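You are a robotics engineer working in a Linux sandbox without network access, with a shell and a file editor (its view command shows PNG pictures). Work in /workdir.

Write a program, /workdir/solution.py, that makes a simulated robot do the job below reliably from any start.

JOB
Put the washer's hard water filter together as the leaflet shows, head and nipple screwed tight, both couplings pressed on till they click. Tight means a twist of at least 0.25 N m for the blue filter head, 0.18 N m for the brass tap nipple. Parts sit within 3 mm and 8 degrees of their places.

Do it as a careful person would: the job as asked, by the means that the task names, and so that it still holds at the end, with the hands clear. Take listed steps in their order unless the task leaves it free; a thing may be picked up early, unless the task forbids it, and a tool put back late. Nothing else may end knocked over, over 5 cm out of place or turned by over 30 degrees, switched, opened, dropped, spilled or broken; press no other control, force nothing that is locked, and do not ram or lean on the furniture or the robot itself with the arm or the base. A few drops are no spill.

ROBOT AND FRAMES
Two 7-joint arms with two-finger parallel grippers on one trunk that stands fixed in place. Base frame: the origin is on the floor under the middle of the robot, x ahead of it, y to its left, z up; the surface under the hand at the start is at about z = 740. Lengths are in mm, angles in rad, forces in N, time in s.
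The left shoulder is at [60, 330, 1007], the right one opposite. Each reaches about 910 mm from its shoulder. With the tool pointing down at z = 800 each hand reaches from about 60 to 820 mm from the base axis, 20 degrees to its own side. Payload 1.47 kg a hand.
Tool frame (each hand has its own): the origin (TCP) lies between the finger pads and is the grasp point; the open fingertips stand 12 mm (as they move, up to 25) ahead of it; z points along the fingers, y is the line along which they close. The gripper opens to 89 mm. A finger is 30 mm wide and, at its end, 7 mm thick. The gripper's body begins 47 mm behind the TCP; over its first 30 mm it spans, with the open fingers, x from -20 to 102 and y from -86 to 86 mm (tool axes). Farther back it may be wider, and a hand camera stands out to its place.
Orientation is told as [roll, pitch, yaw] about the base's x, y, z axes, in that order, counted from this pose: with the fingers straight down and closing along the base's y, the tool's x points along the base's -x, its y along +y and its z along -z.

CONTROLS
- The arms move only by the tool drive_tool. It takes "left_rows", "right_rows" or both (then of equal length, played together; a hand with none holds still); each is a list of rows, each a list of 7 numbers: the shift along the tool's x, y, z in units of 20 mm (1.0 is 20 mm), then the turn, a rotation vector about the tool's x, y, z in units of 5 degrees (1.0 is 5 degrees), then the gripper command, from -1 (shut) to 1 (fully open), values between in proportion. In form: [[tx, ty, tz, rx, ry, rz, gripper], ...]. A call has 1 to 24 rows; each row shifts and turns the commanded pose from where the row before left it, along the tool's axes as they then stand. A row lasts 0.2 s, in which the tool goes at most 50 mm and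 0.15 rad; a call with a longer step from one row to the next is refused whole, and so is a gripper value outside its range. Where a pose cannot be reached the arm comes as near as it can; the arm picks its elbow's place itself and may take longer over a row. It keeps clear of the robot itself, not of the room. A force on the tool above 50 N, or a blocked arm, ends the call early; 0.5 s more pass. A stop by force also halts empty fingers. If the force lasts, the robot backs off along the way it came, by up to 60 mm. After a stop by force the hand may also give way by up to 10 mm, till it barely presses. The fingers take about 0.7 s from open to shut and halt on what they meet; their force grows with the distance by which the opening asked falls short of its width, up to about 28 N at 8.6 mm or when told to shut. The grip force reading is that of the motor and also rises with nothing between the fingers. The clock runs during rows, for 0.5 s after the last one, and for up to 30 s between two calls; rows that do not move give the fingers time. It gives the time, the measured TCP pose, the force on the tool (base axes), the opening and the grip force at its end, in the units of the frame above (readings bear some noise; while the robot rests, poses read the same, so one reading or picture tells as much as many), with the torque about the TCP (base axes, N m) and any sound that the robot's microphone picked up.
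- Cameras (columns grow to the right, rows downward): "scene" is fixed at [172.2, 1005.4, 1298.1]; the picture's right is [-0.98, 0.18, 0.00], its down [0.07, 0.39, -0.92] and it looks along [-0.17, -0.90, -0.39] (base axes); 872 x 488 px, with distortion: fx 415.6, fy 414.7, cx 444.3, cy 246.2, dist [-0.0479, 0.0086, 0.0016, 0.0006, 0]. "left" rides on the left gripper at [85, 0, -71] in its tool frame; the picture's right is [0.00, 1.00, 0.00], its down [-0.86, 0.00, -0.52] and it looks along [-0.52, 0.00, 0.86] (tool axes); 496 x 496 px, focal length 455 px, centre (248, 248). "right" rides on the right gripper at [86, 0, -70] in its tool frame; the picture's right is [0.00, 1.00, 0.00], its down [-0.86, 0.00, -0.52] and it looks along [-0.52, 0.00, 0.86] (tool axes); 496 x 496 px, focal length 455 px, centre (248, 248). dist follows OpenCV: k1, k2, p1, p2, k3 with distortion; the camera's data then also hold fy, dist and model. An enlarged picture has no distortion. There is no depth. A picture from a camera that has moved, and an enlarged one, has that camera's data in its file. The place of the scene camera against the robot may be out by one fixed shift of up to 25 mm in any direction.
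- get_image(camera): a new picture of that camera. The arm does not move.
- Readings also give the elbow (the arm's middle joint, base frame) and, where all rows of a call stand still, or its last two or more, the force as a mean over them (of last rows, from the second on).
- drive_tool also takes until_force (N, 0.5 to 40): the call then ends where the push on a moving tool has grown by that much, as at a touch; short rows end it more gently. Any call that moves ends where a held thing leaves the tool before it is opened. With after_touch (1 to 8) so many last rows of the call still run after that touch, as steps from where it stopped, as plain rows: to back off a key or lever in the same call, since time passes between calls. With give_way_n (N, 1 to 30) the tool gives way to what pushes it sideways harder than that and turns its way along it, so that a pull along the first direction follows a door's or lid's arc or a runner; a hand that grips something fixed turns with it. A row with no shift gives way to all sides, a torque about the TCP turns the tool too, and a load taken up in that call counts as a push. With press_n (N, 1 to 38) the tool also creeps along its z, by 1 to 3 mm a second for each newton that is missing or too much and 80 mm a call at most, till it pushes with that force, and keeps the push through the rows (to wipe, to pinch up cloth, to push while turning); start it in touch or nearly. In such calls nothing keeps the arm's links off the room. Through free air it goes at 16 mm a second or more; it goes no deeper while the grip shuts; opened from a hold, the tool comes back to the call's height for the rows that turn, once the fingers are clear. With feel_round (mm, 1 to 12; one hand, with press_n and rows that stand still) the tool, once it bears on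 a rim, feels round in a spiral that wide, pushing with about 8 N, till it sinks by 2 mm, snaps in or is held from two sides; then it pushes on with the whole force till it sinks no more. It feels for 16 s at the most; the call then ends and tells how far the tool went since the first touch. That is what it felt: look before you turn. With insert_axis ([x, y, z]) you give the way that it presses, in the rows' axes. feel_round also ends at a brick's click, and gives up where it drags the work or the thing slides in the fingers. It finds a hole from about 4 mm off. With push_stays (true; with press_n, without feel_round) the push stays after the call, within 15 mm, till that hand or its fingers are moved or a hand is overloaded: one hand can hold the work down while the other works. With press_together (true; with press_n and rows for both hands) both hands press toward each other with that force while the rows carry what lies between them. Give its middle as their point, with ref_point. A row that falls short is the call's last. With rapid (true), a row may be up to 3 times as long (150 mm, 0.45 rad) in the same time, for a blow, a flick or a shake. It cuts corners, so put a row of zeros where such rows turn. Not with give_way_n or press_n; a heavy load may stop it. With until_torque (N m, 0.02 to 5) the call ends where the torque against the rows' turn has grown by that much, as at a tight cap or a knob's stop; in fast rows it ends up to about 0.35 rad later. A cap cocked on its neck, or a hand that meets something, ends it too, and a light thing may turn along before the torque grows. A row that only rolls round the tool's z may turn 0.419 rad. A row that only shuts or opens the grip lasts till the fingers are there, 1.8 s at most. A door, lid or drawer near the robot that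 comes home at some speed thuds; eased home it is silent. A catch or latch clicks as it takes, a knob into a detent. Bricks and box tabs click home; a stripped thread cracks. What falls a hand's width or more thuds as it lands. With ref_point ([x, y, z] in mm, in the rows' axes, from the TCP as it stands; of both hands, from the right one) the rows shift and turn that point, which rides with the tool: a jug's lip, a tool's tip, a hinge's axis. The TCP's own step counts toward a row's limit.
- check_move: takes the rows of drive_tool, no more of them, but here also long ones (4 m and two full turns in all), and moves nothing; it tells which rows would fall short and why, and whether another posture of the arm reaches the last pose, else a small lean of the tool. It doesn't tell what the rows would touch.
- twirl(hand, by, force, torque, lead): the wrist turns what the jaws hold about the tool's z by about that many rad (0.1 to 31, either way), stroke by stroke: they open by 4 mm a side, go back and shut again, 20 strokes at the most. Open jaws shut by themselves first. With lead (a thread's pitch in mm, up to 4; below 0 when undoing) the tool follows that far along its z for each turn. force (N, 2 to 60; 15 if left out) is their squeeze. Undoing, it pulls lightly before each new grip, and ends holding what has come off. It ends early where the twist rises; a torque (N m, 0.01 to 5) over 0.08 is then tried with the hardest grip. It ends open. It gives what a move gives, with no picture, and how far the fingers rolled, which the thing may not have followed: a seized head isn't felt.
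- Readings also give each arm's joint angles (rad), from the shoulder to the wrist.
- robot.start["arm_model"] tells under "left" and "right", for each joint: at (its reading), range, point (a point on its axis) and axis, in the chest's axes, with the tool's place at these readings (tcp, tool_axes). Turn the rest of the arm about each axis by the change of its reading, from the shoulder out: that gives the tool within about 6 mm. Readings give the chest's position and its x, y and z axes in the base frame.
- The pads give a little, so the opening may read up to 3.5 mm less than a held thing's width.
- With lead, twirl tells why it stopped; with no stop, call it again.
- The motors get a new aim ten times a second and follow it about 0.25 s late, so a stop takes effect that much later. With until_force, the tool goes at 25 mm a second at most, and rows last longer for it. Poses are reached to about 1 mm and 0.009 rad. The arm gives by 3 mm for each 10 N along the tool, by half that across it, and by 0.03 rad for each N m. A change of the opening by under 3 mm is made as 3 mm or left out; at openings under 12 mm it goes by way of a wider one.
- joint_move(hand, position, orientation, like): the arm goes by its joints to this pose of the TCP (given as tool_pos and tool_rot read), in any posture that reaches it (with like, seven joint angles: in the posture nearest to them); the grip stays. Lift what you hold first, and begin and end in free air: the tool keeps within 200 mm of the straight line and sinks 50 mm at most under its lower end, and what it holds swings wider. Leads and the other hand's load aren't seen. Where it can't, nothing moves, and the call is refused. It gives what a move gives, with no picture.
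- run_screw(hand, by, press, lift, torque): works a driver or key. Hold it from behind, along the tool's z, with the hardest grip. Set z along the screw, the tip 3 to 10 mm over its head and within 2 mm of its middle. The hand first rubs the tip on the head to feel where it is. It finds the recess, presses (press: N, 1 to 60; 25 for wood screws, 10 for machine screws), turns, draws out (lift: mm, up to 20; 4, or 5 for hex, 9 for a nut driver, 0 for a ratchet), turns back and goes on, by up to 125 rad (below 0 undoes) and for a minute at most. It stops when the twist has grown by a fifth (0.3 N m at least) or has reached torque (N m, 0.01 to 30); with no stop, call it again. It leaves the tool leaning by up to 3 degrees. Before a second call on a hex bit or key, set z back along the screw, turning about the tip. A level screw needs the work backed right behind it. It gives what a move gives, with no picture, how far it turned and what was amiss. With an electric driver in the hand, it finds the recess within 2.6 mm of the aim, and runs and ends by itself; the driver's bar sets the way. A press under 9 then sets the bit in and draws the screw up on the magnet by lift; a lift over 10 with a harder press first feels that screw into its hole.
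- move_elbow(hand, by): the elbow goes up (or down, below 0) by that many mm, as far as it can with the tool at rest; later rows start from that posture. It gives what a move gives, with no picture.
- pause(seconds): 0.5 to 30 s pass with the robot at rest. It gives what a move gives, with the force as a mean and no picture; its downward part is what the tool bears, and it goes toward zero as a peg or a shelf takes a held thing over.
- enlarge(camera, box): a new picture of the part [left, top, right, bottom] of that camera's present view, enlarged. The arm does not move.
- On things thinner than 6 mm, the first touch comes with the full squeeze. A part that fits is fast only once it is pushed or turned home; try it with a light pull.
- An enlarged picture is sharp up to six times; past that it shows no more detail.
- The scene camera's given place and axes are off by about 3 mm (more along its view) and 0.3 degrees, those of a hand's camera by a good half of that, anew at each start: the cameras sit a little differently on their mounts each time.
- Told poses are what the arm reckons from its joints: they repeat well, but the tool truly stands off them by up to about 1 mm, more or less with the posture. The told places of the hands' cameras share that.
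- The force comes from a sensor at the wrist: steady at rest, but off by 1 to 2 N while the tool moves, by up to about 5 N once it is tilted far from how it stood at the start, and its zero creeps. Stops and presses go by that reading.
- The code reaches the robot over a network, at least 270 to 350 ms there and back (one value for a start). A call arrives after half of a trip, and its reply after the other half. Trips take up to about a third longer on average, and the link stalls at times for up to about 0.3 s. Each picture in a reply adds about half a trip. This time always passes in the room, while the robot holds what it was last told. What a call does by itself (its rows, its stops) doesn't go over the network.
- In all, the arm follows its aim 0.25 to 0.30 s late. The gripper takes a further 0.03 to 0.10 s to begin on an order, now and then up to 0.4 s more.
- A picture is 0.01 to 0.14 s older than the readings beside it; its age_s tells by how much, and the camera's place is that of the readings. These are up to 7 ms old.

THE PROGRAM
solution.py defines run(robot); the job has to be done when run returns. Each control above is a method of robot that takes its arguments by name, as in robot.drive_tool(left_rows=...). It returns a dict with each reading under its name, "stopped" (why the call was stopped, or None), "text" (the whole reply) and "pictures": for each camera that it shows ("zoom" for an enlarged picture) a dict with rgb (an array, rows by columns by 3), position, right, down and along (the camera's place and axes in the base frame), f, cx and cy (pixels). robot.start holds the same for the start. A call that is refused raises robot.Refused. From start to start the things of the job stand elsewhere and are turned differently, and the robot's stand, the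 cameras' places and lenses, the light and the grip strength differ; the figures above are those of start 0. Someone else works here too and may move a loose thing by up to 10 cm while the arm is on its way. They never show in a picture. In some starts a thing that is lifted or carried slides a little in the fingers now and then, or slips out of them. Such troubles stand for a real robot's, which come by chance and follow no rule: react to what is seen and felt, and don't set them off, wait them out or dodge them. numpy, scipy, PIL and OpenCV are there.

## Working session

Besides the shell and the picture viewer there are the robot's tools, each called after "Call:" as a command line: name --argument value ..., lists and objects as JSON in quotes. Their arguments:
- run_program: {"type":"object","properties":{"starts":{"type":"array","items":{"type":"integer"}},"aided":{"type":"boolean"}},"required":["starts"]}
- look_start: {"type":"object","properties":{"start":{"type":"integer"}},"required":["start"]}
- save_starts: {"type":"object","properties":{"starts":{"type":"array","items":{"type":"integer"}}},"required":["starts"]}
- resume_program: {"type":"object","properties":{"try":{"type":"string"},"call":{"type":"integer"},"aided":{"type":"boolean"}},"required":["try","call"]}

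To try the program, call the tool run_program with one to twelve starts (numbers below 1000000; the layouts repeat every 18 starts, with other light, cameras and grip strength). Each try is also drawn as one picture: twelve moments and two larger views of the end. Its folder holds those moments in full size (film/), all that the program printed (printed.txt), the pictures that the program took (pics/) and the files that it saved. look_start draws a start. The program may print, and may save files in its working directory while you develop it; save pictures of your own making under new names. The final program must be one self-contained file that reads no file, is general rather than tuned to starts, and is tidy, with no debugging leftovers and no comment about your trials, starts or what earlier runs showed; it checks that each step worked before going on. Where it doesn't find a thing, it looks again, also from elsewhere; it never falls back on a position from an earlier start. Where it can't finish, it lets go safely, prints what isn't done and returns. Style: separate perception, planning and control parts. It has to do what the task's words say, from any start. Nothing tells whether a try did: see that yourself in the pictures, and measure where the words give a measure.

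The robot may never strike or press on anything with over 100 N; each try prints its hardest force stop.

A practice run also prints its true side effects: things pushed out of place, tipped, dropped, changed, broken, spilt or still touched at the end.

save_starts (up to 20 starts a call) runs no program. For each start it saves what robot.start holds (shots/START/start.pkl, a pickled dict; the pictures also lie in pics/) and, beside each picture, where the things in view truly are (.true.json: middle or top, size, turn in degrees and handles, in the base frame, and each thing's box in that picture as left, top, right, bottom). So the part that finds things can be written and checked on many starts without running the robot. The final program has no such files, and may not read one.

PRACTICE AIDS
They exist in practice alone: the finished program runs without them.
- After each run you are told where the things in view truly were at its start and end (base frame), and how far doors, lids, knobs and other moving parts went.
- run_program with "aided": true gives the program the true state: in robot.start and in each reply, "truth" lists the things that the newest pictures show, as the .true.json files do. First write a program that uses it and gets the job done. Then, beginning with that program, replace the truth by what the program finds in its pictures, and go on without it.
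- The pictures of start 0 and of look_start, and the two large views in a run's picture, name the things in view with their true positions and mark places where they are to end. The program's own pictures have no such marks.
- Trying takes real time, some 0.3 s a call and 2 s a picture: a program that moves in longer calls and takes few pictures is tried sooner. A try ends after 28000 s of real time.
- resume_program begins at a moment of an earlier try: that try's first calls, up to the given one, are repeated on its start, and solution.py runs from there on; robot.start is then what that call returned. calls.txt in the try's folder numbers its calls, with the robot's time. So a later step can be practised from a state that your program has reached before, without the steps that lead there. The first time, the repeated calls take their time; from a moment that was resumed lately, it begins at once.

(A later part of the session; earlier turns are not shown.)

```bash
cd /workdir; sed -n 1,330p src/3_planning.py
```

```text
# =====================================================================================
# Planning
# =====================================================================================

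LEANS = np.array([0, -6, 6, -12, 12, -18, 18]) * DEG
FINGER_HALF_WIDTH = 15.0
STANDOFF = 75.0  # how far back along its fingers a hand waits before it closes in
HOVER = 62.0  # how far over its seat a held part waits
HOLD_OPENING = 78.0
CROSSING_HEIGHTS = (835, 875, 925, 985, 1050)
ARMS_APART = 20.0
ARM_GAP_WORTH = 4.0  # the elbow is always near the wall, so a small gap there counts as much as a wide one at the hand
MIDFIELD = np.array([470.0, -100.0, TABLE])


class Arm:
    """The kinematics of one arm, for many poses at once, with its elbow up."""

    WRIST_REACH = 641.0
    FREE = [0, 1, 3, 4, 5]

    def __init__(self, model, chest):
        self.at, self.limits = np.array(model["at"]), np.array(model["range"])
        self.points, self.axes = chest.apply(model["point"]), unit(model["axis"]) @ chest.R.T
        frame = Rotation.from_matrix(np.transpose(model["tool_axes"])).as_matrix()
        self.tool = chest @ Pose(np.array(model["tcp"]), frame)
        self.shoulder = self.points[0]
        self.side = np.sign(self.shoulder[1])  # 1 for the left arm, -1 for the right
        place, heading = ((260, 530, 1080), -50) if self.side > 0 else ((280, -365, 1080), 80)
        self.parking = Pose(np.array(place, float), tool_axes(heading * DEG))
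        self.parked = self.solve([self.parking])[0]

    def forward(self, angles):
        """The tool's places and axes, and a point on each joint's axis with that axis."""
        count = len(angles)
        turns = turn((self.axes * (angles - self.at)[..., None]).reshape(-1, 3)).reshape(count, 7, 3, 3)
        rotation, shift = np.tile(np.eye(3), (count, 1, 1)), np.zeros((count, 3))
        points, axes = np.empty((count, 7, 3)), np.empty((count, 7, 3))
        for i in range(7):
            points[:, i], axes[:, i] = rotation @ self.points[i] + shift, rotation @ self.axes[i]
            rotation = rotation @ turns[:, i]
            shift = points[:, i] - rotation @ self.points[i]
        return shift + rotation @ self.tool.p, rotation @ self.tool.R, points, axes

    def balls(self, angles):
        """Centres and radii of balls round the arm, whose forearm bulges outward; the last three are its hand."""
        places, frames, points, axes = self.forward(angles)
        elbow, wrist = points[:, 3], points[:, 5]
        back = -axes[:, 4] * np.sign(np.sum(axes[:, 4] * (wrist - elbow), 1, keepdims=True))
        elbow_out, wrist_out = self.side * axes[:, 3], self.side * axes[:, 5]
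        balls = [(self.shoulder + k * (elbow - self.shoulder), 60) for k in (0.25, 0.5, 0.75, 1.0)]
        balls += [(elbow + 72 * elbow_out, 66), (wrist + 272 * back + 60 * elbow_out, 55)]
        balls += [(wrist + k * back, 50) for k in (270, 210, 150)]
        balls += [(wrist + 70 * back + 50 * wrist_out, 40), (wrist + 50 * wrist_out, 48), (wrist, 58)]
        balls += [(places + frames @ point, radius) for *point, radius in (
            (0, 0, -300, 52), (0, 0, -247, 52), (0, 0, -208, 42), (0, 0, -170, 42),
            (0, 0, -100, 62), (0, 0, -30, 62), (85, 0, -85, 35))]
        centres, radii = zip(*balls)
        return np.stack(centres, 1), np.array(radii, float)

    def solve(self, poses):
        """Joint angles for the poses, and how awkward each posture is (inf where there is none)."""
        places, goals = np.array([pose.p for pose in poses]), np.array([pose.R for pose in poses])
        outward = places - 247 * goals[..., 2] - self.shoulder
        angles = np.tile([0.0, 0.2, 0.0, 1.7, 0.0, 1.2, 0.0], (len(poses), 1))
        angles[:, 0] = self.axes[0, 2] * np.arctan2(outward[:, 1], outward[:, 0])
        for _ in range(18):
            tips, frames, points, axes = self.forward(angles)
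            error = np.hstack([(places - tips) / 300, goals[..., 2] - frames[..., 2]])
            slopes = np.concatenate([np.cross(axes, tips[:, None] - points) / 300,
                                     np.cross(axes, frames[:, None, :, 2])], 2)[:, self.FREE]
            damped = slopes @ slopes.transpose(0, 2, 1) + 1e-3 * np.eye(5)
            step = np.linalg.solve(damped, slopes @ error[..., None])[..., 0]
            angles[:, self.FREE] += step * 0.5 / np.maximum(np.abs(step).max(1, keepdims=True), 0.5)
        tips, frames, points, _ = self.forward(angles)
        across = np.einsum("nij,ni->nj", frames, goals[..., 0])
        angles[:, 6] = wrap(np.sign(self.axes[6] @ self.tool.z) * np.arctan2(across[:, 1], across[:, 0]))
        spare = np.minimum(angles - self.limits[:, 0], self.limits[:, 1] - angles).min(1)
        stretch = np.linalg.norm(points[:, 5] - self.shoulder, axis=1)
        cost = (2 * ramp(spare, 0.5, 0.1) + 3 * ramp(stretch, 590, self.WRIST_REACH) + 3 * ramp(stretch, 280, 180)
                + 5 * ramp(angles[:, 5], 0.7, 0.3) + ramp(np.abs(angles[:, 4]), 0.8, 1.8))
        possible = ((np.linalg.norm(places - tips, axis=1) < 2) & (np.linalg.norm(error, axis=1) < 0.02)
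                    & (spare > 0.12) & (stretch < self.WRIST_REACH) & (angles[:, 5] > 0.3))
        return angles, np.where(possible, cost, np.inf)


def spread_over(*spans, spacing=17.0):
    """Points on the faces of a box."""
    grids = [np.linspace(low, high, max(2, int(abs(high - low) / spacing) + 2)) for low, high in spans]
    return [point for point in product(*grids) if any(v in span for v, span in zip(point, spans))]


@lru_cache(maxsize=100)
def hand_points(opening):
    """Points on the fingers, and on the rest of the hand with its camera, in the tool frame."""
    tip, inner = finger_reach(opening), opening / 2
    finger = (spread_over((-15, 15), (inner, inner + 7), (tip, tip - 11))
              + spread_over((-15, 15), (inner + 13, inner + 14), (tip - 11, tip - 37)))
    link = [point for x in (-12, 12)
            for point in np.linspace((x, inner + 22, tip - 34), (x, 53 + 0.4 * opening, -35 - 0.35 * opening), 4)]
    camera = [(x, y, z) for x, z in ((74, -79), (99, -64), (111, -84), (86, -98), (92, -81), (62, -106), (45, -117))
              for y in (-14, 0, 14)]
    body = (spread_over((-22, 28), (-53, 53), (-45, -100))
            + spread_over((-38, 38), (-50, 50), (-110, -180), spacing=25.0)
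            + spread_over((-57, -40), (-25, 25), (-80, -118), spacing=25.0))
    mirror = np.array([1, -1, 1])
    return np.vstack([finger, finger * mirror]), np.vstack([link, link * mirror, camera, body])


def outline_points(part):
    """Points on a part's outside, in its own frame."""
    if part is BOWL:
        return np.vstack([part.shape.rim[::8], outline_points(FLANGE) + UP * (NECK_TOP - 3)])
    return np.concatenate([Solid.around(radius, height, HEADINGS[::2]) for radius, height in part.shape.corners])


def convex_pieces(part):
    """Sets of points whose hulls together hide the part."""
    if part is not BOWL:
        return [outline_points(part)]
    spigot = outline_points(SPIGOT) + [SPIGOT_PLACE, 0.0, BASE_HEIGHT]
    prisms = (part.shape.rim, BASE_HEIGHT), (outline_points(FLANGE), PORT_TOP)
    return [spigot] + [np.vstack([loop, loop + UP * top]) for loop, top in prisms]


@dataclass
class World:
    """What is believed: the room, the loose things and what has been fitted so far."""

    room: Room = field(default_factory=Room)
    things: dict = field(default_factory=dict)
    fitted: dict = field(default_factory=dict)  # the height of each fitted part's origin
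    fast: set = field(default_factory=set)  # the parts that were felt to get tight or heard to click
    last_seen: dict = field(default_factory=dict)
    uneven: list = field(default_factory=list)  # posts round places where nothing more is to be set down
    rest: np.ndarray = None  # where the ring's wooden rest stands
    station: np.ndarray = None  # where the bowl was found to be well placed

    def forget(self, part):
        self.last_seen[part] = self.things.pop(part).middle

    def shift_bowl(self, by):
        self.things[BOWL] = replace(self.things[BOWL], pose=self.things[BOWL].pose.shifted(at_height(by, 0.0)))

    def seat(self, part, height):
        """The part upright at this height over its place in the filter."""
        bowl = self.things[BOWL].pose
        aside = SPIGOT_PLACE if part in (GREY_COUPLING, SPIGOT) else 0.0
        return Thing(part, bowl @ Pose(np.array([aside, 0.0, height]), np.eye(3)))

    def landmark(self, part=None):
        """What shows best where this part's seat is."""
        if part is GREY_COUPLING:
            return self.seat(SPIGOT, BASE_HEIGHT)
        for top in (NIPPLE, HEAD):
            if top in self.fitted:
                return self.seat(top, self.fitted[top])
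        return self.seat(ROD, ROD_HEIGHT)

    def posts_of(self, thing, ignore=()):
        """Upright cylinders (x, y, radius, top) that contain the thing."""
        shape = thing.part.shape
        if thing.part is not BOWL:
            ends = [thing.pose.p + thing.pose.z * shape.height * k for k in (0.25, 0.75)]
            lying = np.hypot(*thing.pose.z[:2])
            top = thing.middle[2] + shape.height / 2 * abs(thing.pose.z[2]) + shape.radius * lying
            radius = REST_RADIUS if thing.part is RING and thing.raised else shape.radius + 3 * lying
            return [(*end[:2], radius, top) for end in ends]
        spans = [(x, 31.0, BASE_HEIGHT) for x in (-5.0, 20.0, 45.0)]
        spans += [(0.0, 28.0, NECK_TOP), (SPIGOT_PLACE, 7.0, SPIGOT_TOP)]
        spans += [(SPIGOT_PLACE * (part is GREY_COUPLING), part.shape.radius, height + part.shape.height)
                  for part, height in self.fitted.items() if part not in ignore]
        tops = thing.pose.apply([(x, 0.0, top) for x, _, top in spans])
        return [(x, y, span[1], top) for (x, y, top), span in zip(tops, spans)]

    def posts(self, ignore=()):
        posts = [post for part, thing in self.things.items() if part not in ignore
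                 for post in self.posts_of(thing, ignore)]
        if BOWL not in self.things and BOWL in self.last_seen:
            posts.append((*self.last_seen[BOWL][:2], 130.0, TABLE + 185))
        taking_ring = RING in ignore and RING in self.things and self.things[RING].raised
        if self.rest is not None and not taking_ring:
            posts.append((*self.rest[:2], REST_RADIUS, TABLE + REST_HEIGHT))
        return np.array(posts + self.room.clutter).reshape(-1, 4)

    def room_at(self, places, ignore=()):
        """How much bare table there is round each place."""
        posts = np.vstack([self.posts(ignore), *self.uneven])
        gaps = np.linalg.norm(places[:, None, :2] - posts[:, :2], axis=2) - posts[:, 2]
        return np.minimum(gaps.min(1, initial=np.inf), self.room.inset(places) - 15)


@dataclass(frozen=True)
class Grasp:
    """Where a hand takes a thing, and how the thing then sits in its tool frame."""

    hand: object
    pose: Pose
    load: Thing
    width: float
    cost: float

    @property
    def opening(self):
        return self.width + {RING: 10.0, BOWL: 24.0}.get(self.load.part, 18.0)


def fingers_at(tips, axes, width):
    """The tool pose that puts the middle of the fingertips here."""
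    return Pose(tips - finger_reach(width) * axes[:, 2], axes)


def backed_off(pose, distance=STANDOFF):
    return pose.shifted(-distance * pose.z)


def top_grasps(hand, thing, lean, higher=0.0):
    """Grasps of an upright thing from above, with the hand leaning so far toward its camera."""
    part = thing.part
    upright = Pose(thing.pose.p, tilted(thing.heading if part is BOWL else 0.0))
    walls = product((RING_WALL, -RING_WALL), (0, 5 * DEG, 10 * DEG)) if part is RING else [(0.0, 0.0)]
    for (aside, side), heading in product(walls, HEADINGS):
        axes = tool_axes(heading, lean)
        tips = upright.p + UP * (part.tips + higher + 9 * abs(np.sin(lean))) + aside * axes[:, 1]
        load = Thing(part, fingers_at(tips, axes, part.width).inverse() @ upright)
        if part is BOWL:
            pose, swing = thing.pose @ load.pose.inverse(), abs(load.pose.R[0, 0])
        else:
            pose, swing = fingers_at(tips, tool_axes(heading, lean, side * np.sign(aside)), part.width), 0.0
        yield Grasp(hand, pose, load, part.width, (0.45 * abs(lean) + 0.5 * side) / DEG + swing)


def rim_grasps(hand, ring):
    """Grasps of the wall of a ring that lies on the rim of the neck; the higher it is there, the better."""
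    for heading, aside in product(HEADINGS, (RING_WALL, -RING_WALL)):
        axes = tool_axes(heading)
        outward = aside * axes[:, 1]
        tips = at_height(ring.middle + outward * np.cos(ring.tilt), TABLE + NECK_TOP + 0.8)
        pose = fingers_at(tips, axes, RING.width)
        yield Grasp(hand, pose, Thing(RING, pose.inverse() @ ring.pose), RING.width, 15 * outward @ ring.pose.z)


def leaning_tools(heading, leans):
    """For each lean toward the heading, the tool with its camera on the high side and on the low side."""
    for lean in leans:
        yield lean, tool_axes(heading + np.pi, -lean)
        yield lean, tool_axes(heading, lean)


def up_the_pads(heading, lean):
    """The way along a leaning fingertip's edge from its low corner to its high one."""
    return UP * np.sin(lean) - level(heading) * np.cos(lean)


def side_grasps(hand, thing, leans, side=0.0):
    """Grasps across a lying thing, with the hand leaning toward its top and by `side` round its axis."""
    part, heading = thing.part, thing.heading
    lying = Pose(thing.pose.p, tilted(heading, thing.tilt))
    for lean, axes in leaning_tools(heading, leans):
        half_edge = -FINGER_HALF_WIDTH * up_the_pads(heading, lean)
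        rise = TABLE + 2.0 + 22 * abs(side) + max(-2 * half_edge[2], 0.0) - lying.p[2]
        corner = lying.p + UP * rise + level(heading) * (1.5 - rise * lying.z[2]) / np.sin(thing.tilt)
        load = fingers_at(corner + half_edge, axes, part.girth).inverse() @ lying
        yield Grasp(hand, lying.rolled(side) @ load.inverse(), Thing(part, load), part.girth, 0.4 * abs(side) / DEG)


def end_grasps(hand, thing, leans):
    """Grasps of a lying thing by its ends, anywhere across the pads; a cartridge may be taken off its axis."""
    part, lying = thing.part, Pose(thing.pose.p, tilted(thing.heading, thing.tilt))
    places, leeway = ((10, 0, -10, -17), 10.0) if part.reversible else ((10, 0, -10), 1.0)
    for heading, place in product(thing.heading + np.array([90, -90]) * DEG, places):
        for lean, axes in leaning_tools(heading, leans):
            tips = thing.middle + 4.5 * axes[:, 2] + place * up_the_pads(heading, lean)
            rise = max(TABLE + 1 + FINGER_HALF_WIDTH * np.sin(lean) - tips[2], 0.0)
            if rise < leeway:
                pose = fingers_at(tips + UP * rise, axes, part.shape.height)
                yield Grasp(hand, pose, Thing(part, pose.inverse() @ lying), part.shape.height, 20.0 + 0.2 * abs(place))


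def corner_grasps(hand, thing, leans):
    """Grasps of an upright or capsized thing with the lowest corners of the pads, for a hand that may lean far."""
    part, headings = thing.part, thing.heading + HEADINGS
    if thing.upright:
        point, width, cost = thing.pose.p + UP * (part.tips + 4.5), part.width, 20.0
    else:
        point, width, cost = thing.pose.apply(UP * part.shape.belly), part.girth, 0.0
        headings = headings if thing.tilt > 170 * DEG else headings[:1]
    for heading in headings:
        for lean, axes in leaning_tools(heading, leans):
            pose = fingers_at(point + 4.5 * axes[:, 2] + 10 * (lean > 0) * up_the_pads(heading, lean), axes, width)
            load = pose.inverse() @ Pose(thing.pose.p, tilted(heading, thing.tilt))
            yield Grasp(hand, pose, Thing(part, load), width, cost)


def righting_grasps(hand, thing, leans):
    return (corner_grasps if thing.capsized else side_grasps)(hand, thing, np.array(leans) * DEG)


def way_up(thing):
    """The leans at which to take a thing that isn't upright and the tilts at which to let it go, in degrees.

    Let go aslant, a thing rights itself; a disc does so even from its edge. The head takes two turns from its top.
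    """
    if not thing.capsized:
        return range(25, 61, 5), (6, 14)
    if thing.part is not HEAD:
        return (45, 64, 67), (70, 74)
    return ((10, 20, 30, 40), (132,)) if thing.tilt > 160 * DEG else ((30, 40, 50, 60), (36, 44))


def shifting_grasps(hand, thing):
    """All the grasps with which a thing could be carried as it rests."""
    if thing.upright:
        for lean in (0,) if thing.part is RING else (0, -10, 10, -20):
            yield from top_grasps(hand, thing, lean * DEG)
    if not (thing.upright or thing.capsized):
        for side in (0, -10, 10, -18, 18):
            yield from side_grasps(hand, thing, np.arange(-30, 31, 10) * DEG, side * DEG)
        yield from end_grasps(hand, thing, np.array([0, 10, 20, 30, 45, 60]) * DEG)
    elif thing.part is not RING:
        yield from corner_grasps(hand, thing, np.array([0, 30, 45, 60]) * DEG)


def cheapest(options, costs, what):
    if not len(options) or not np.isfinite(np.min(costs)):
        raise NoWay(f"no way to {what}")
    return options[int(np.argmin(costs))]


class Planner:
```

```bash
cd /workdir; sed -n 330,625p src/3_planning.py
```

```text
class Planner:
    """Chooses poses and routes that the arms reach and that keep clear of everything."""

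    def __init__(self, world, hands):
        self.world, self.hands = world, hands
        self.dead_ends = []  # hands and poses that have not worked

    def clearance(self, hand, angles, opening, poses=None, load=None, ignore=(), landing=False):
        """The least gap round hand, load and arm in each posture.

        Goal `poses` count on the other arm being parked. In a `landing` fingers and load may come to the table.
        """
        other = next(h for h in self.hands if h is not hand)
        places, frames = hand.arm.forward(angles)[:2]
        if poses is not None:
            places, frames = np.array([pose.p for pose in poses]), np.array([pose.R for pose in poses])
        fingers, body = hand_points(round(opening))
        carried = load.pose.apply(outline_points(load.part)) if load else np.zeros((0, 3))
        points = places[:, None] + np.vstack([body, fingers, carried]) @ frames.transpose(0, 2, 1)
        centres, radii = hand.arm.balls(angles)
        its_centres, its_radii = other.arm.balls(other.joints[None] if poses is None else other.arm.parked)
        between = np.linalg.norm(centres[:, :, None] - its_centres, axis=3) - radii[:, None] - its_radii
        centres, radii = centres[:, :-3], radii[:-3]
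        gaps = [points[:, :len(body) if landing else None, 2] - TABLE, self.world.room.clearance(points),
                centres[..., 2] - TABLE - radii, between.min(2) - ARMS_APART,
                ARM_GAP_WORTH * (self.world.room.clearance(centres) - radii)]
        lowest = points[..., 2].min(0)
        for x, y, radius, top in self.world.posts(ignore):
            low = points[:, lowest < top + 40]
            beside, above = np.hypot(low[..., 0] - x, low[..., 1] - y) - radius, low[..., 2] - top
            gaps.append(np.where((beside > 0) & (above > 0), np.hypot(beside, above), np.maximum(beside, above)))
            beside, above = np.hypot(centres[..., 0] - x, centres[..., 1] - y), np.maximum(centres[..., 2] - top, 0)
            gaps.append(np.hypot(beside, above) - radii - radius)
        return np.min([gap.min(1, initial=np.inf) for gap in gaps], 0)

    def rate(self, hand, poses, opening, least=3.0, **surroundings):
        """How awkward each pose is for the hand: inf where it is out of reach or has too little room."""
        angles, costs = hand.arm.solve(poses)
        places, frames = np.array([pose.p for pose in poses]), np.array([pose.R for pose in poses])
        costs += 6 * ramp(-hand.arm.side * places[:, 1], 180, 380)
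        for end in (pose for its_hand, pose in self.dead_ends if its_hand is hand):
            costs += 25 * ((np.linalg.norm(places - end.p, axis=1) < 40) & (np.sum(frames * end.R, (1, 2)) > 2.6))
        some = np.flatnonzero(np.isfinite(costs))
        if len(some):
            gaps = self.clearance(hand, angles[some], opening, [poses[i] for i in some], **surroundings)
            costs[some] += np.where(gaps < least, np.inf, 12 * np.exp(-np.maximum(gaps, 0) / 11))
        return costs

    def rate_landings(self, hand, poses, opening, ignore=(), load=None):
        """As `rate`, for poses to which the hand comes along its fingers."""
        costs = self.rate(hand, poses, opening, ignore=ignore, load=load, landing=True)
        for distance, least in ((STANDOFF / 2, 3.0), (STANDOFF, 8.0)):
            some = np.flatnonzero(np.isfinite(costs))
            if len(some):
                standoffs = [backed_off(poses[i], distance) for i in some]
                costs[some] += 0.3 * self.rate(hand, standoffs, opening, least, ignore=ignore)
        return costs

    def ranked(self, grasps):
        """Those of the grasps that can be made, the easiest first."""
        rated = []
        for hand, opening in dict.fromkeys((grasp.hand, grasp.opening) for grasp in grasps):
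            own = [grasp for grasp in grasps if grasp.hand is hand and grasp.opening == opening]
            costs = self.rate_landings(hand, [grasp.pose for grasp in own], opening, [own[0].load.part])
            rated += [replace(g, cost=g.cost + c) for g, c in zip(own, costs) if np.isfinite(g.cost + c)]
        return sorted(rated, key=lambda grasp: grasp.cost)

    # Fitting parts

    def seatings(self, hand, step, load, width):
        """Tool poses that hold the load on the rim of its seat, and how awkward each is."""
        mouth = self.world.seat(step.part, step.mouth).pose
        depth = step.mouth - (step.home if step.clicks else step.lodged)
        poses = [mouth.rolled(heading) @ load.pose.inverse() for heading in HEADINGS]
        ignore = [step.part] if step.part is GREY_COUPLING else [step.part, BOWL]
        costs = self.rate(hand, [pose.shifted(-depth * UP) for pose in poses], width + 12, ignore=ignore, landing=True)
        costs += 0.3 * self.rate(hand, [pose.shifted(HOVER * UP) for pose in poses], width + 12, ignore=ignore)
        over_all = max(HOVER, 210 - step.mouth) if YELLOW_COUPLING in self.world.fitted else HOVER
        return poses, costs + 0.5 * hand.arm.solve([pose.shifted(over_all * UP) for pose in poses])[1]

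    def grasp_to_fit(self, thing, step):
        """The best grasp of an upright part with which it can also be fitted, or None."""
        grasps = []
        for hand, lean in product(self.hands, (0.0,) if thing.part is RING else LEANS):
            own = list(top_grasps(hand, thing, lean))
            onward = self.seatings(hand, step, own[0].load, thing.part.width)[1].min()
            grasps += [replace(grasp, cost=grasp.cost + onward) for grasp in own if np.isfinite(onward)]
        return next(iter(self.ranked(grasps)), None)

    def grasp_on_seat(self, step, seen):
        """The best grasp of a part on its seat."""
        grasps, costs = [], []
        for hand, lean in product(self.hands, LEANS if step.clicks else (0.0,)):
            own = list(rim_grasps(hand, seen) if step.part is RING else top_grasps(hand, seen, lean))
            ignore = [step.part] if step.part is GREY_COUPLING else [BOWL]
            ratings = self.rate_landings(hand, [grasp.pose for grasp in own], own[0].width + 12, ignore)
            grasps += own
            costs += [grasp.cost + rating for grasp, rating in zip(own, ratings)]
        return cheapest(grasps, costs, f"take hold of the {step.part.name}")

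    def fingertips_at(self, tips, opening, along):
        """A hand and its pose, pointing down, with the middle of its fingertips here and their line nearly this way."""
        poses = [fingers_at(tips, tool_axes(heading), opening) for heading in HEADINGS]
        askew = np.array([10 * abs(pose.R[:, 0] @ along) for pose in poses])
        costs = [self.rate_landings(hand, poses, opening, [BOWL]) + askew for hand in self.hands]
        return cheapest(list(product(self.hands, poses)), np.concatenate(costs), "reach the top of the filter")

    # Moving things about on the table

    def _places(self, spacing):
        places = np.array(list(product(np.arange(300, 680, spacing), np.arange(-420, 200, spacing), [TABLE])))
        return places[self.world.room.inset(places) > 55]

    def free_spots(self, hand, part, near, count):
        """Roomy places on the table that the hand reaches with ease, not too far from here."""
        places = self._places(20.0)
        room = self.world.room_at(places, [part])
        reach = np.linalg.norm((places - hand.arm.shoulder)[:, :2], axis=1)
        costs = (0.06 * np.linalg.norm(places - near, axis=1) + 0.2 * np.maximum(np.abs(reach - 470) - 60, 0)
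                 - np.minimum(room, 90) + 0.4 * np.maximum(170 - self.world.room.inset(places), 0))
        if BOWL in self.world.things:
            costs += 0.5 * np.maximum(190 - np.linalg.norm(places - self.world.things[BOWL].pose.p, axis=1), 0)
        spots = []
        for i in np.argsort(costs):
            wanted = room[i] > part.shape.radius + 20 and len(spots) < count
            if wanted and all(level_distance(places[i], spot) > 70 for spot in spots):
                spots.append(places[i])
        return spots

    def _landings(self, hand, load, opening, goals_for):
        goals, costs = goals_for(hand)
        poses = [goal.pose @ load.pose.inverse() for goal in goals]
        return goals, (costs + self.rate_landings(hand, poses, opening, [load.part], load) if goals else costs)

    def _best_move(self, grasps, goals_for, what):
        """The best of the grasps for reaching one of the goals, which `goals_for` lists with their costs."""
        goals_for = lru_cache(goals_for)
        costs = [grasp.cost + self._landings(grasp.hand, grasp.load, grasp.opening, goals_for)[1].min(initial=np.inf)
                 for grasp in grasps]
        return cheapest([replace(grasp, cost=cost) for grasp, cost in zip(grasps, costs)], costs, what), goals_for

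    def landing(self, hand, goals_for):
        """The best of the goals for what the hand holds, as it holds it."""
        goals, costs = self._landings(hand, hand.load, hand.opening + 18, goals_for)
        return cheapest(goals, costs, f"put the {hand.load.part.name} down")

    def _resting_goals(self, hand, part, near, tilts):
        ways = list(product(enumerate(self.free_spots(hand, part, at_height(near, TABLE), 5)), HEADINGS[::2], tilts))
        return ([resting(part, spot, heading, tilt) for (_, spot), heading, tilt in ways],
                np.array([0.5 * rank + 8 * abs(tilt - tilts[0]) for (rank, _), _, tilt in ways]))

    def stand_up(self, thing):
        """How to take a thing that isn't upright and turn it toward its foot."""
        leans, tilts = way_up(thing)
        grasps = self.ranked([grasp for hand in self.hands for grasp in righting_grasps(hand, thing, leans)])
        best_of_each_lean = {(grasp.hand, round(grasp.pose.R[2, 0], 2)): grasp for grasp in reversed(grasps)}
        return self._best_move(sorted(best_of_each_lean.values(), key=attrgetter("cost"))[:10],
                               lambda hand: self._resting_goals(hand, thing.part, thing.middle, np.array(tilts) * DEG),
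                               f"stand the {thing.part.name} up")

    def shift(self, thing):
        """How to bring a thing, as it rests, to where there is more room to handle it."""
        def goals_for(hand):
            goals, costs = self._resting_goals(hand, thing.part, MIDFIELD, (0.0 if thing.upright else thing.tilt,))
            if goals and not thing.upright:
                onward = [next(righting_grasps(hand, goal, way_up(thing)[0][-2:])) for goal in goals]
                costs = costs + self.rate_landings(hand, [g.pose for g in onward], onward[0].opening, [thing.part])
            return goals, costs

        grasps = self.ranked([grasp for hand in self.hands for grasp in shifting_grasps(hand, thing)])
        return self._best_move(grasps[:4], goals_for, f"shift the {thing.part.name}")

    def prepare(self, thing):
        """How to make a thing fit to be taken: stand it up if need be and if that is easy enough, else shift it."""
        moves, costs = [], []
        for plan, detour in ((self.stand_up, 0.0), (self.shift, 14.0))[thing.upright:]:
            if min(costs, default=np.inf) > detour:
                with suppress(NoWay):
                    moves.append(plan(thing))
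                    costs.append(moves[-1][0].cost + detour)
        return cheapest(moves, costs, f"handle the {thing.part.name}")

    def put_aside(self, hand):
        """Where to set down what the hand holds, if need be in another attitude than it is held in."""
        held = Thing(hand.load.part, hand.pose @ hand.load.pose)
        tilts = list(dict.fromkeys((0.0 if held.upright else held.tilt, 0.0, *held.part.lies_at, *held.part.lands_at)))
        return self.landing(hand, lambda _: self._resting_goals(hand, held.part, held.middle, tilts))

    # The bowl's station

    @staticmethod
    def hold_pose(bowl):
        """Where the left hand pinches the base, leaning in over the spigot."""
        axes = tool_axes(heading_of(bowl.R[:, 0]), 37 * DEG)
        return fingers_at(bowl.apply([55.0, 0.0, 2.0]) - FINGER_HALF_WIDTH * axes[:, 0], axes, 2 * BASE_HALF_WIDTH)

    def rate_stations(self, bowls):
        """How awkward the job would be with the bowl at each of these poses."""
        left = self.hands[0]
        gone = [BOWL] + [step.part for step in LEAFLET[:4]] + [HEAD]
        costs = self.rate_landings(left, [self.hold_pose(bowl) for bowl in bowls], HOLD_OPENING, gone)
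        costs += np.array([4 * abs(wrap(heading_of(bowl.R[:, 0]) - 80 * DEG)) ** 2 for bowl in bowls])
        for hand, height in zip(self.hands, (220.0, 290.0)):
            away = [heading_of(bowl.p - hand.arm.shoulder) for bowl in bowls]
            costs += hand.arm.solve([Pose(bowl.p + height * UP, tool_axes(h)) for bowl, h in zip(bowls, away)])[1]
            costs += [3 * ramp(level_distance(bowl.p, hand.arm.shoulder), 540, 660) for bowl in bowls]
        axis, toe = (self.world.room_at(np.array([bowl.apply([x, 0, 0]) for bowl in bowls]), [BOWL]) for x in (0, 45))
        costs += 8 * ramp(axis, 105, 45) ** 2 + 2 * ramp(toe, 70, 40)
        return np.where(np.minimum(axis, toe) < 42, np.inf, costs)

    def move_to_station(self, elsewhere=False):
        """How to bring the bowl to where both hands can work on it; None if it is well placed and may stay."""
        bowl = self.world.things[BOWL]
        places = self._places(20.0)
        places = places[(self.world.room_at(places, [BOWL]) > 42) & (places[:, 1] > -220)]
        stations = [Pose(place, tilted(heading * DEG)) for place in places for heading in (55, 75, 95)]
        costs = self.rate_stations([bowl.pose] + stations)
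        if elsewhere:
            costs[1:] += [20 * ramp(level_distance(station.p, bowl.pose.p), 170, 100) for station in stations]
        elif costs[0] < costs.min() + 3 and not bowl.propped:
            return None
        costs = costs[1:] + 0.004 * np.array([level_distance(station.p, bowl.pose.p) for station in stations])
        best = np.argsort(costs)[:25]
        higher = 24.0 if HEAD in self.world.fast else 0.0
        leans = (40, 50) if NIPPLE in self.world.fitted else (0, -8, 8, -25, 25)
        grasps = self.ranked([grasp for hand, lean in product(self.hands, leans)
                              for grasp in top_grasps(hand, bowl, lean * DEG, higher)])
        goals = [Thing(BOWL, stations[i]) for i in best]
        return self._best_move(grasps[:14], lambda _: (goals, costs[best]), "move the bowl")

    def screwing_grip(self, hand, point):
        """The roll of a grip at this point on the filter from which the wrist turns freely both ways."""
        grips = [Pose(point, tool_axes(heading)) for heading in HEADINGS]
        costs = self.rate(hand, grips, 66, ignore=[BOWL]) + 2 * np.abs(hand.arm.solve(grips)[0][:, 6])
        return cheapest(grips, costs, "turn the part")

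    # Looking and travelling

    def viewpoint(self, hands, target, distance, slope, heading):
        """A hand and its pose to see the target from this far, as nearly as may be from this side."""
        options, costs = [], []
        for hand in hands:
            mount = hand.lens.mount
            frames = [tool_axes(heading + offset, np.arccos(-mount.z[0]) - slope) for offset in HEADINGS]
            poses = [Pose(target - axes @ (mount.p + distance * mount.z), axes) for axes in frames]
            options += [(hand, pose) for pose in poses]
            costs += list(self.rate(hand, poses, hand.opening, 20.0) + 6 * np.abs(wrap(HEADINGS)))
        return cheapest(options, costs, "get a view")

    def opposite_views(self, hand, point):
        """Four poses over a point: from two opposite sides, each near and far."""
        rounds = [[Pose(point + UP * height, tool_axes(heading + side)) for side, height in
                   ((0, 110), (0, 35), (np.pi, 35), (np.pi, 110))] for heading in HEADINGS]
        costs = self.rate(hand, sum(rounds, []), hand.opening, 10.0).reshape(-1, 4).sum(1)
        return cheapest(rounds, costs, "look at the bowl from both sides")

    def _leg_is_clear(self, hand, start, end):
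        """Whether the straight way between two postures has room, and more of it far from its ends."""
        angles = np.linspace(start, end, 8 + int(12 * np.abs(end - start).max()))
        places, frames = hand.arm.forward(angles)[:2]
        astray = np.linalg.norm(np.cross(places - places[0], unit(places[-1] - places[0])), axis=1).max()
        if astray > 180 or places[:, 2].min() < min(places[[0, -1], 2]) - 40:
            return False
        gaps = self.clearance(hand, angles, hand.opening, load=hand.load, ignore=[hand.load.part] if hand.load else ())
        sweep = level_distance(places[0], places[-1]) + 100 * np.linalg.norm(turn_between(frames[0], frames[-1]))
        growth = np.linspace(0, 0.1 * sweep, len(gaps))
        return (gaps >= np.minimum(np.minimum(gaps[0] + growth, gaps[-1] + growth[::-1]) - 3, 22)).all()

    def routes(self, hand, goal, height):
        """Clear routes that cross over at this height or more, the shortest first, as lists of (pose, angles)."""
        def above(pose):
            outward = at_height(pose.p - hand.arm.shoulder, 0.0)
            ways = [UP, UP - 0.45 * unit(outward)][:1 + (np.linalg.norm(outward) > 590)]
            rises = [z - pose.p[2] for z in CROSSING_HEIGHTS if z > pose.p[2] + 10 and z >= height]
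            return [pose.shifted(way * rise) for rise in rises for way in ways]

        def length(way):
            return (0.4 + np.linalg.norm(np.diff(angles[list(way)], axis=0), axis=1)).sum()

        side = hand.arm.side
        hubs = [Pose(np.array([x, y * side, 1060.0]), tool_axes(heading))
                for x, y in ((300, 365), (520, 340), (430, 200), (450, 0))
                for heading in (heading_of(hand.pose.R[:, 0]), heading_of(goal.R[:, 0]), -0.3 * side)]
        poses, stages = [hand.pose, goal], []
        for stage, needless in ((above(hand.pose), hand.pose.p[2] + 10 >= height), (hubs, True),
                                (above(goal), goal.p[2] + 10 >= height)):
            stages.append([()] * bool(needless) + [(len(poses) + i,) for i in range(len(stage))])
            poses += stage
        angles, costs = hand.arm.solve(poses)
        angles[0], costs[0] = hand.joints, 0.0
        ways = [(0, *sum(stops, ()), 1) for stops in product(*stages)]
        ways = [way for way in ways if np.isfinite(costs[list(way)]).all()]
        is_clear = lru_cache(None)(lambda start, end: self._leg_is_clear(hand, angles[start], angles[end]))
        for way in sorted(ways, key=length):
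            if is_clear(*way[-2:]) and all(is_clear(*leg) for leg in zip(way, way[1:])):
                yield [(poses[i], angles[i]) for i in way[1:]]
```

```bash
cd /workdir; sed -n 1,340p src/4_control.py
```

```text
# =====================================================================================
# Control
# =====================================================================================

FULLY_OPEN = 89.0
TOUCH, PROD, NUDGE, PRESS = 3.5, 8.0, 12.0, 38.0  # N
BOWL_WEIGHT = 2.4  # N, with what is in it
SNUG = 3.6  # how far the ring is drawn back against the neck
SIGHT_BIAS = 0.7  # a held part sits this much nearer the camera than it seems to, against a seat farther off


class Refusal(Trouble):
    """The robot would not make a move."""


class Link:
    """The line to the robot; it keeps the newest readings and counts the clicks that are heard."""

    def __init__(self, robot):
        self.robot, self.reading, self.clicks = robot, robot.start, 0

    def call(self, control, **arguments):
        try:
            reply = getattr(self.robot, control)(**arguments)
        except self.robot.Refused as refusal:
            raise Refusal(f"{control} was refused: {refusal}") from None
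        if "left_tool_pos" in reply:
            self.reading = reply
        self.clicks += any(sound in reply["text"] for sound in ("click", "snap"))
        return reply


class Hand:
    """One arm with its gripper and camera. `aim` is the commanded pose, `load` what it holds."""

    def __init__(self, link, side):
        self.link, self.side = link, side
        start = link.reading
        chest = Pose(np.array(start["chest position"], float), np.transpose(start["chest axes"]))
        self.arm = Arm(start["arm_model"][side], chest)
        self.lens = Lens(start["pictures"][side], self.pose)
        self.aim, self.asked = self.pose, min(self.opening, FULLY_OPEN)
        self.load = None
        self.steadying = False

    def _read(self, name):
        return np.array(self.link.reading[f"{self.side}_{name}"], float)

    @property
    def pose(self):
        return Pose(self._read("tool_pos"), Rotation.from_euler("xyz", self._read("tool_rot")).as_matrix() @ TOOL_DOWN)

    @property
    def opening(self):
        return float(self._read("opening"))

    @property
    def joints(self):
        return self._read("joint angles")

    @property
    def load_height(self):
        return float((self.pose @ self.load.pose).p[2] - TABLE)

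    def view(self, focus, radius=None, past_load=True):
        """A picture: the whole view, or an enlargement of a ball round the focus."""
        if radius is None:
            picture = self.link.call("get_image", camera=self.side)["pictures"][self.side]
        else:
            box = self.lens.box_round(self.pose, focus, radius)
            picture = self.link.call("enlarge", camera=self.side, box=box)["pictures"]["zoom"]
        if self.lens.cast is None:
            self.lens.learn_cast(picture)
        view = View(picture, self.lens, self.pose, self.opening, focus)
        if self.load and past_load:
            view.cover((view.tool @ self.load.pose).apply(outline_points(self.load.part)), 1.5)
        return view

    def weigh(self):
        """The downward pull on the wrist."""
        self.link.call("pause", seconds=0.5)
        return -float(self._read("wrist_force")[2])

    @property
    def slack(self):
        """Whether the fingers have closed in as far as they were asked to."""
        return self.opening < self.asked + 1.5

    def _check_load(self):
        if self.load and self.slack:
            raise Trouble(f"the {self.load.part.name} has slipped")

    def follow(self, poses, **guards):
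        """Go through the poses, one row each; return the robot's replies."""
        replies = []
        for first in range(0, len(poses), 24):
            batch = poses[first:first + 24]
            steps = [start.inverse() @ end for start, end in zip([self.aim, *batch], batch)]
            rows = [[*map(float, step.p / 20), *map(float, turn_between(np.eye(3), step.R) / (5 * DEG)),
                     float(2 * self.asked / FULLY_OPEN - 1)] for step in steps]
            replies.append(self.link.call("drive_tool", **{f"{self.side}_rows": rows}, **guards))
            strayed = np.linalg.norm(self.pose.p - batch[-1].p) > 3 and "until_force" not in guards
            self.aim = self.pose if replies[-1]["stopped"] or strayed else batch[-1]
            self._check_load()
            if replies[-1]["stopped"]:
                break
        return replies

    @staticmethod
    def line(start, goal, step):
        rotation = turn_between(start.R, goal.R)
        count = int(max(np.linalg.norm(goal.p - start.p) / step, np.linalg.norm(rotation) / 0.14)) + 1
        shares = np.arange(1, count + 1) / count
        return [Pose(start.p + share * (goal.p - start.p), turn(share * rotation) @ start.R) for share in shares]

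    def slide(self, goal, step=20.0):
        """Go straight to the goal, through free air."""
        stopped = self.follow(self.line(self.aim, goal, step))[-1]["stopped"]
        if stopped:
            raise Trouble(stopped)

    def withdraw(self):
        self.slide(backed_off(self.aim), 12.0)

    def feel(self, goal, slow=10.0, force=TOUCH):
        """Go straight toward the goal, the last stretch slowly; tell whether something was touched."""
        way = goal.p - self.aim.p
        brink = goal.shifted(-unit(way) * slow)
        quick = self.line(self.aim, brink, 10.0) if np.linalg.norm(way) > slow + 2 else []
        poses = quick + (self.line(brink if quick else self.aim, goal, 1.3) if slow or not quick else [])
        return bool(self.follow(poses, until_force=force)[-1]["stopped"])

    def trim(self, goal):
        """Go to the goal and take up what the arm falls short of it by; tell whether the way was free."""
        if self.feel(goal, 0.0, 6.0):
            return False
        short = goal.p - self.pose.p
        if np.linalg.norm(short[:2]) > 0.25:
            self.slide(self.aim.shifted(short))
        return True

    def swing(self, goal, angles):
        """Go to the goal by the joints."""
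        reply = self.link.call("joint_move", hand=self.side, position=goal.p.tolist(), like=angles.tolist(),
                               orientation=Rotation.from_matrix(goal.R @ TOOL_DOWN).as_euler("xyz").tolist())
        self.aim = self.pose if reply["stopped"] else goal
        self._check_load()
        if reply["stopped"]:
            raise Trouble(reply["stopped"])

    def twirl(self, twist, pitch):
        """Screw down what stands between the fingers, by a good turn; tell whether it is tight."""
        reply = self.link.call("twirl", hand=self.side, by=8.0, force=20, torque=twist, lead=pitch)
        self.aim, self.asked = self.pose, min(self.opening, FULLY_OPEN)
        return "rose to the torque" in reply["text"]

    def open_to(self, width):
        if abs(width - self.asked) > 1:
            self.asked = float(np.clip(width, 0, FULLY_OPEN))
            self.follow([self.aim])

    def close_on(self, width):
        """Squeeze something this wide; tell whether it is there."""
        self.open_to(max(width - 11, 4.5))
        return max(width - 4.5, self.asked + 1.5) < self.opening < width + 3.5

    def let_go(self, width):
        self.load = None
        self.open_to(width)


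class Mover:
    """Takes the hands about the room."""

    def __init__(self, planner):
        self.planner, self.hands = planner, planner.hands

    def _go(self, hand, goal):
        if np.linalg.norm(goal.p - hand.pose.p) < 2 and np.linalg.norm(turn_between(hand.pose.R, goal.R)) < 0.03:
            return
        for height in (TABLE, *CROSSING_HEIGHTS[1:]):
            for route in islice(self.planner.routes(hand, goal, height), 3):
                with suppress(Refusal):
                    for pose, angles in route:
                        hand.swing(pose, angles)
                    return
        self.planner.dead_ends.append((hand, goal))
        raise NoWay(f"no clear way for the {hand.side} hand")

    def park(self, hand):
        self._go(hand, hand.arm.parking)

    def travel(self, hand, goal):
        """Take a hand to the goal, with the other one out of the way unless it is needed."""
        other = next(h for h in self.hands if h is not hand)
        if not other.steadying:
            try:
                self.park(other)
            except NoWay:
                self.park(hand)
                self.park(other)
        self._go(hand, goal)


class Scout:
    """Points the cameras at things and keeps the world up to date with what they show."""

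    SURVEY = ((500, 130, 185), (480, -130, 175), (440, -410, 150), (660, -300, 165))

    def __init__(self, world, mover):
        self.world, self.mover, self.hands = world, mover, mover.hands
        self.sides = cycle((70 * DEG, 100 * DEG, 50 * DEG))
        self.hard_to_see = set()

    def _take_up(self, hands, target, distance, slope, heading):
        """Bring one of the hands to where its camera looks at the target."""
        hand, pose = self.mover.planner.viewpoint(hands, target, distance, slope, heading)
        if not hand.load:
            hand.open_to(FULLY_OPEN)
        self.mover.travel(hand, pose)
        return hand

    def _view_from(self, target, distance, slope, heading):
        hand = self._take_up(self.hands[:1] if target[1] > 60 else self.hands[1:], target, distance, slope, heading)
        return hand, hand.view(target)

    def _recognise(self, hand, view, wanted, fallen):
        """Look closely at each spot that might be a wanted part, and keep the best sighting of each."""
        things = self.world.things
        loose = [step.part for step in LEAFLET if step.part not in self.world.fitted]
        for thing in things.values():
            for piece in () if thing.part in wanted else convex_pieces(thing.part):
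                view.cover(thing.pose.apply(piece))

        def vacant(place):
            taken = [thing.middle for thing in things.values() if thing.match > SURE_MATCH or thing.part not in wanted]
            return self.world.room.holds(place) and all(level_distance(place, other) > 22 for other in taken)

        guesses = [guess for part in wanted for guess in detect(view, part, vacant, fallen)]
        visited = []
        for guess in sorted(guesses, key=BY_MATCH, reverse=True):
            needed = things[guess.part].match - 0.1 if guess.part in things else 0.3
            looked_at = any(level_distance(guess.middle, place) < 20 for place in visited)
            if guess.match < needed or looked_at or not vacant(guess.middle):
                continue
            visited.append(guess.middle)
            best = identify(hand.view(guess.middle, 95 if guess.part is BOWL else 48), guess, loose, fallen)
            if best.part in wanted and best.match > (things[best.part].match if best.part in things else GOOD_MATCH):
                things[best.part] = best

    def survey(self):
        """Look over the whole table."""
        for x, y, heading in self.SURVEY:
            hand, view = self._view_from(np.array([x, y, TABLE]), 560, 66 * DEG, heading * DEG)
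            self.world.room.add(view)
            self._recognise(hand, view, [BOWL] + [step.part for step in LEAFLET], fallen=False)
        if not self.world.things:
            raise Trouble("none of the parts is to be seen")
        room = self.world.room
        room.measure(self.world.things.values())
        self.world.things = {part: thing for part, thing in self.world.things.items() if room.holds(thing.middle)}

    def search(self, part):
        """Look for a part whose place isn't known, where it was and then everywhere; tell whether it is found."""
        things = self.world.things
        if part in things:
            return True
        lookouts = [(self.world.last_seen[part], 400, 70, 180)] if part in self.world.last_seen else []
        lookouts += [((x, y), 560, 66, heading) for x, y, heading in self.SURVEY]
        lookouts += [((x, y), 430, 60, 180 - np.sign(y) * 60) for x in (380, 620) for y in (-380, -130, 130)]
        for looks, (place, distance, slope, heading) in enumerate(lookouts):
            with suppress(Trouble):
                hand, view = self._view_from(at_height(place, TABLE), distance, slope * DEG, heading * DEG)
                self._recognise(hand, view, [part], fallen=True)
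            if part in things and (things[part].match > SURE_MATCH or looks >= len(self.SURVEY)):
                break
        return part in things

    def locate(self, part):
        if not self.search(part):
            raise Trouble(f"the {part.name} is nowhere to be seen")
        return self.world.things[part]

    def confirm(self, hand, part):
        """Look at a part from where the hand is; it has to be about where it was."""
        thing = self.world.things[part]
        focus, radius = (thing.pose.apply([15, 0, 35]), 85) if part is BOWL else (thing.middle, part.shape.radius + 28)
        seen = recheck(hand.view(focus, radius), thing)
        if seen.match < (0.28 if level_distance(seen.middle, thing.middle) < 5 else GOOD_MATCH):
            self.world.forget(part)
            raise Trouble(f"the {part.name} is not where it was")
        self.world.things[part] = seen
        return seen

    def sight_landmark(self, hand, part=None):
        """Measure where the seat for this part is, and put the bowl there."""
        for again in (False, True):
            if again or part is GREY_COUPLING:
                self.confirm(hand, BOWL)
            landmark = self.world.landmark(part)
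            view = hand.view(landmark.middle, landmark.part.shape.radius + 14)
            seen = fit_landmark(view, landmark)
            if seen.match > 0.42:
                self.world.shift_bowl(seen.pose.p - landmark.pose.p)
                return view, seen
        raise Hidden(f"the {landmark.part.name} does not show clearly")

    def sight_load(self, hand):
        """Measure how the held part sits between the fingers; if that fails, it is to be gripped anew, once."""
        held = Thing(hand.load.part, hand.pose @ hand.load.pose)
        seen = fit_in_hand(hand.view(held.middle, held.part.shape.radius + 20, past_load=False), hand.load)
        if seen.match > POOR_MATCH:
            hand.load = seen
        elif held.part not in self.hard_to_see:
            self.hard_to_see.add(held.part)
            raise Trouble(f"the {held.part.name} does not show clearly in the hand")

    def calibrate(self, hand):
        """Learn how the hand's camera truly sits, from opposite views of the top of the filter."""
        if hand.lens.calibrated:
            return
        landmark = self.world.landmark()
        top = landmark.pose.p + UP * (landmark.part.shape.height + 16)
        hand.open_to(FULLY_OPEN)
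        sightings = []
        for pose in self.mover.planner.opposite_views(hand, top):
            self.mover.travel(hand, pose)
            if not sightings:
                self.confirm(hand, BOWL)
            view, seen = self.sight_landmark(hand)
            sightings.append((view, seen.middle))
        hand.lens.calibrate(sightings)
        if not hand.lens.calibrated:
            raise Trouble("the views of the bowl do not agree")

    def _nearest_hand(self, point):
        return min(self.hands, key=lambda hand: np.linalg.norm(hand.pose.p - point))

    def peer_in(self, step):
        """Look into a part's hollow from above; tell whether the part shows, and whether it sticks out."""
```

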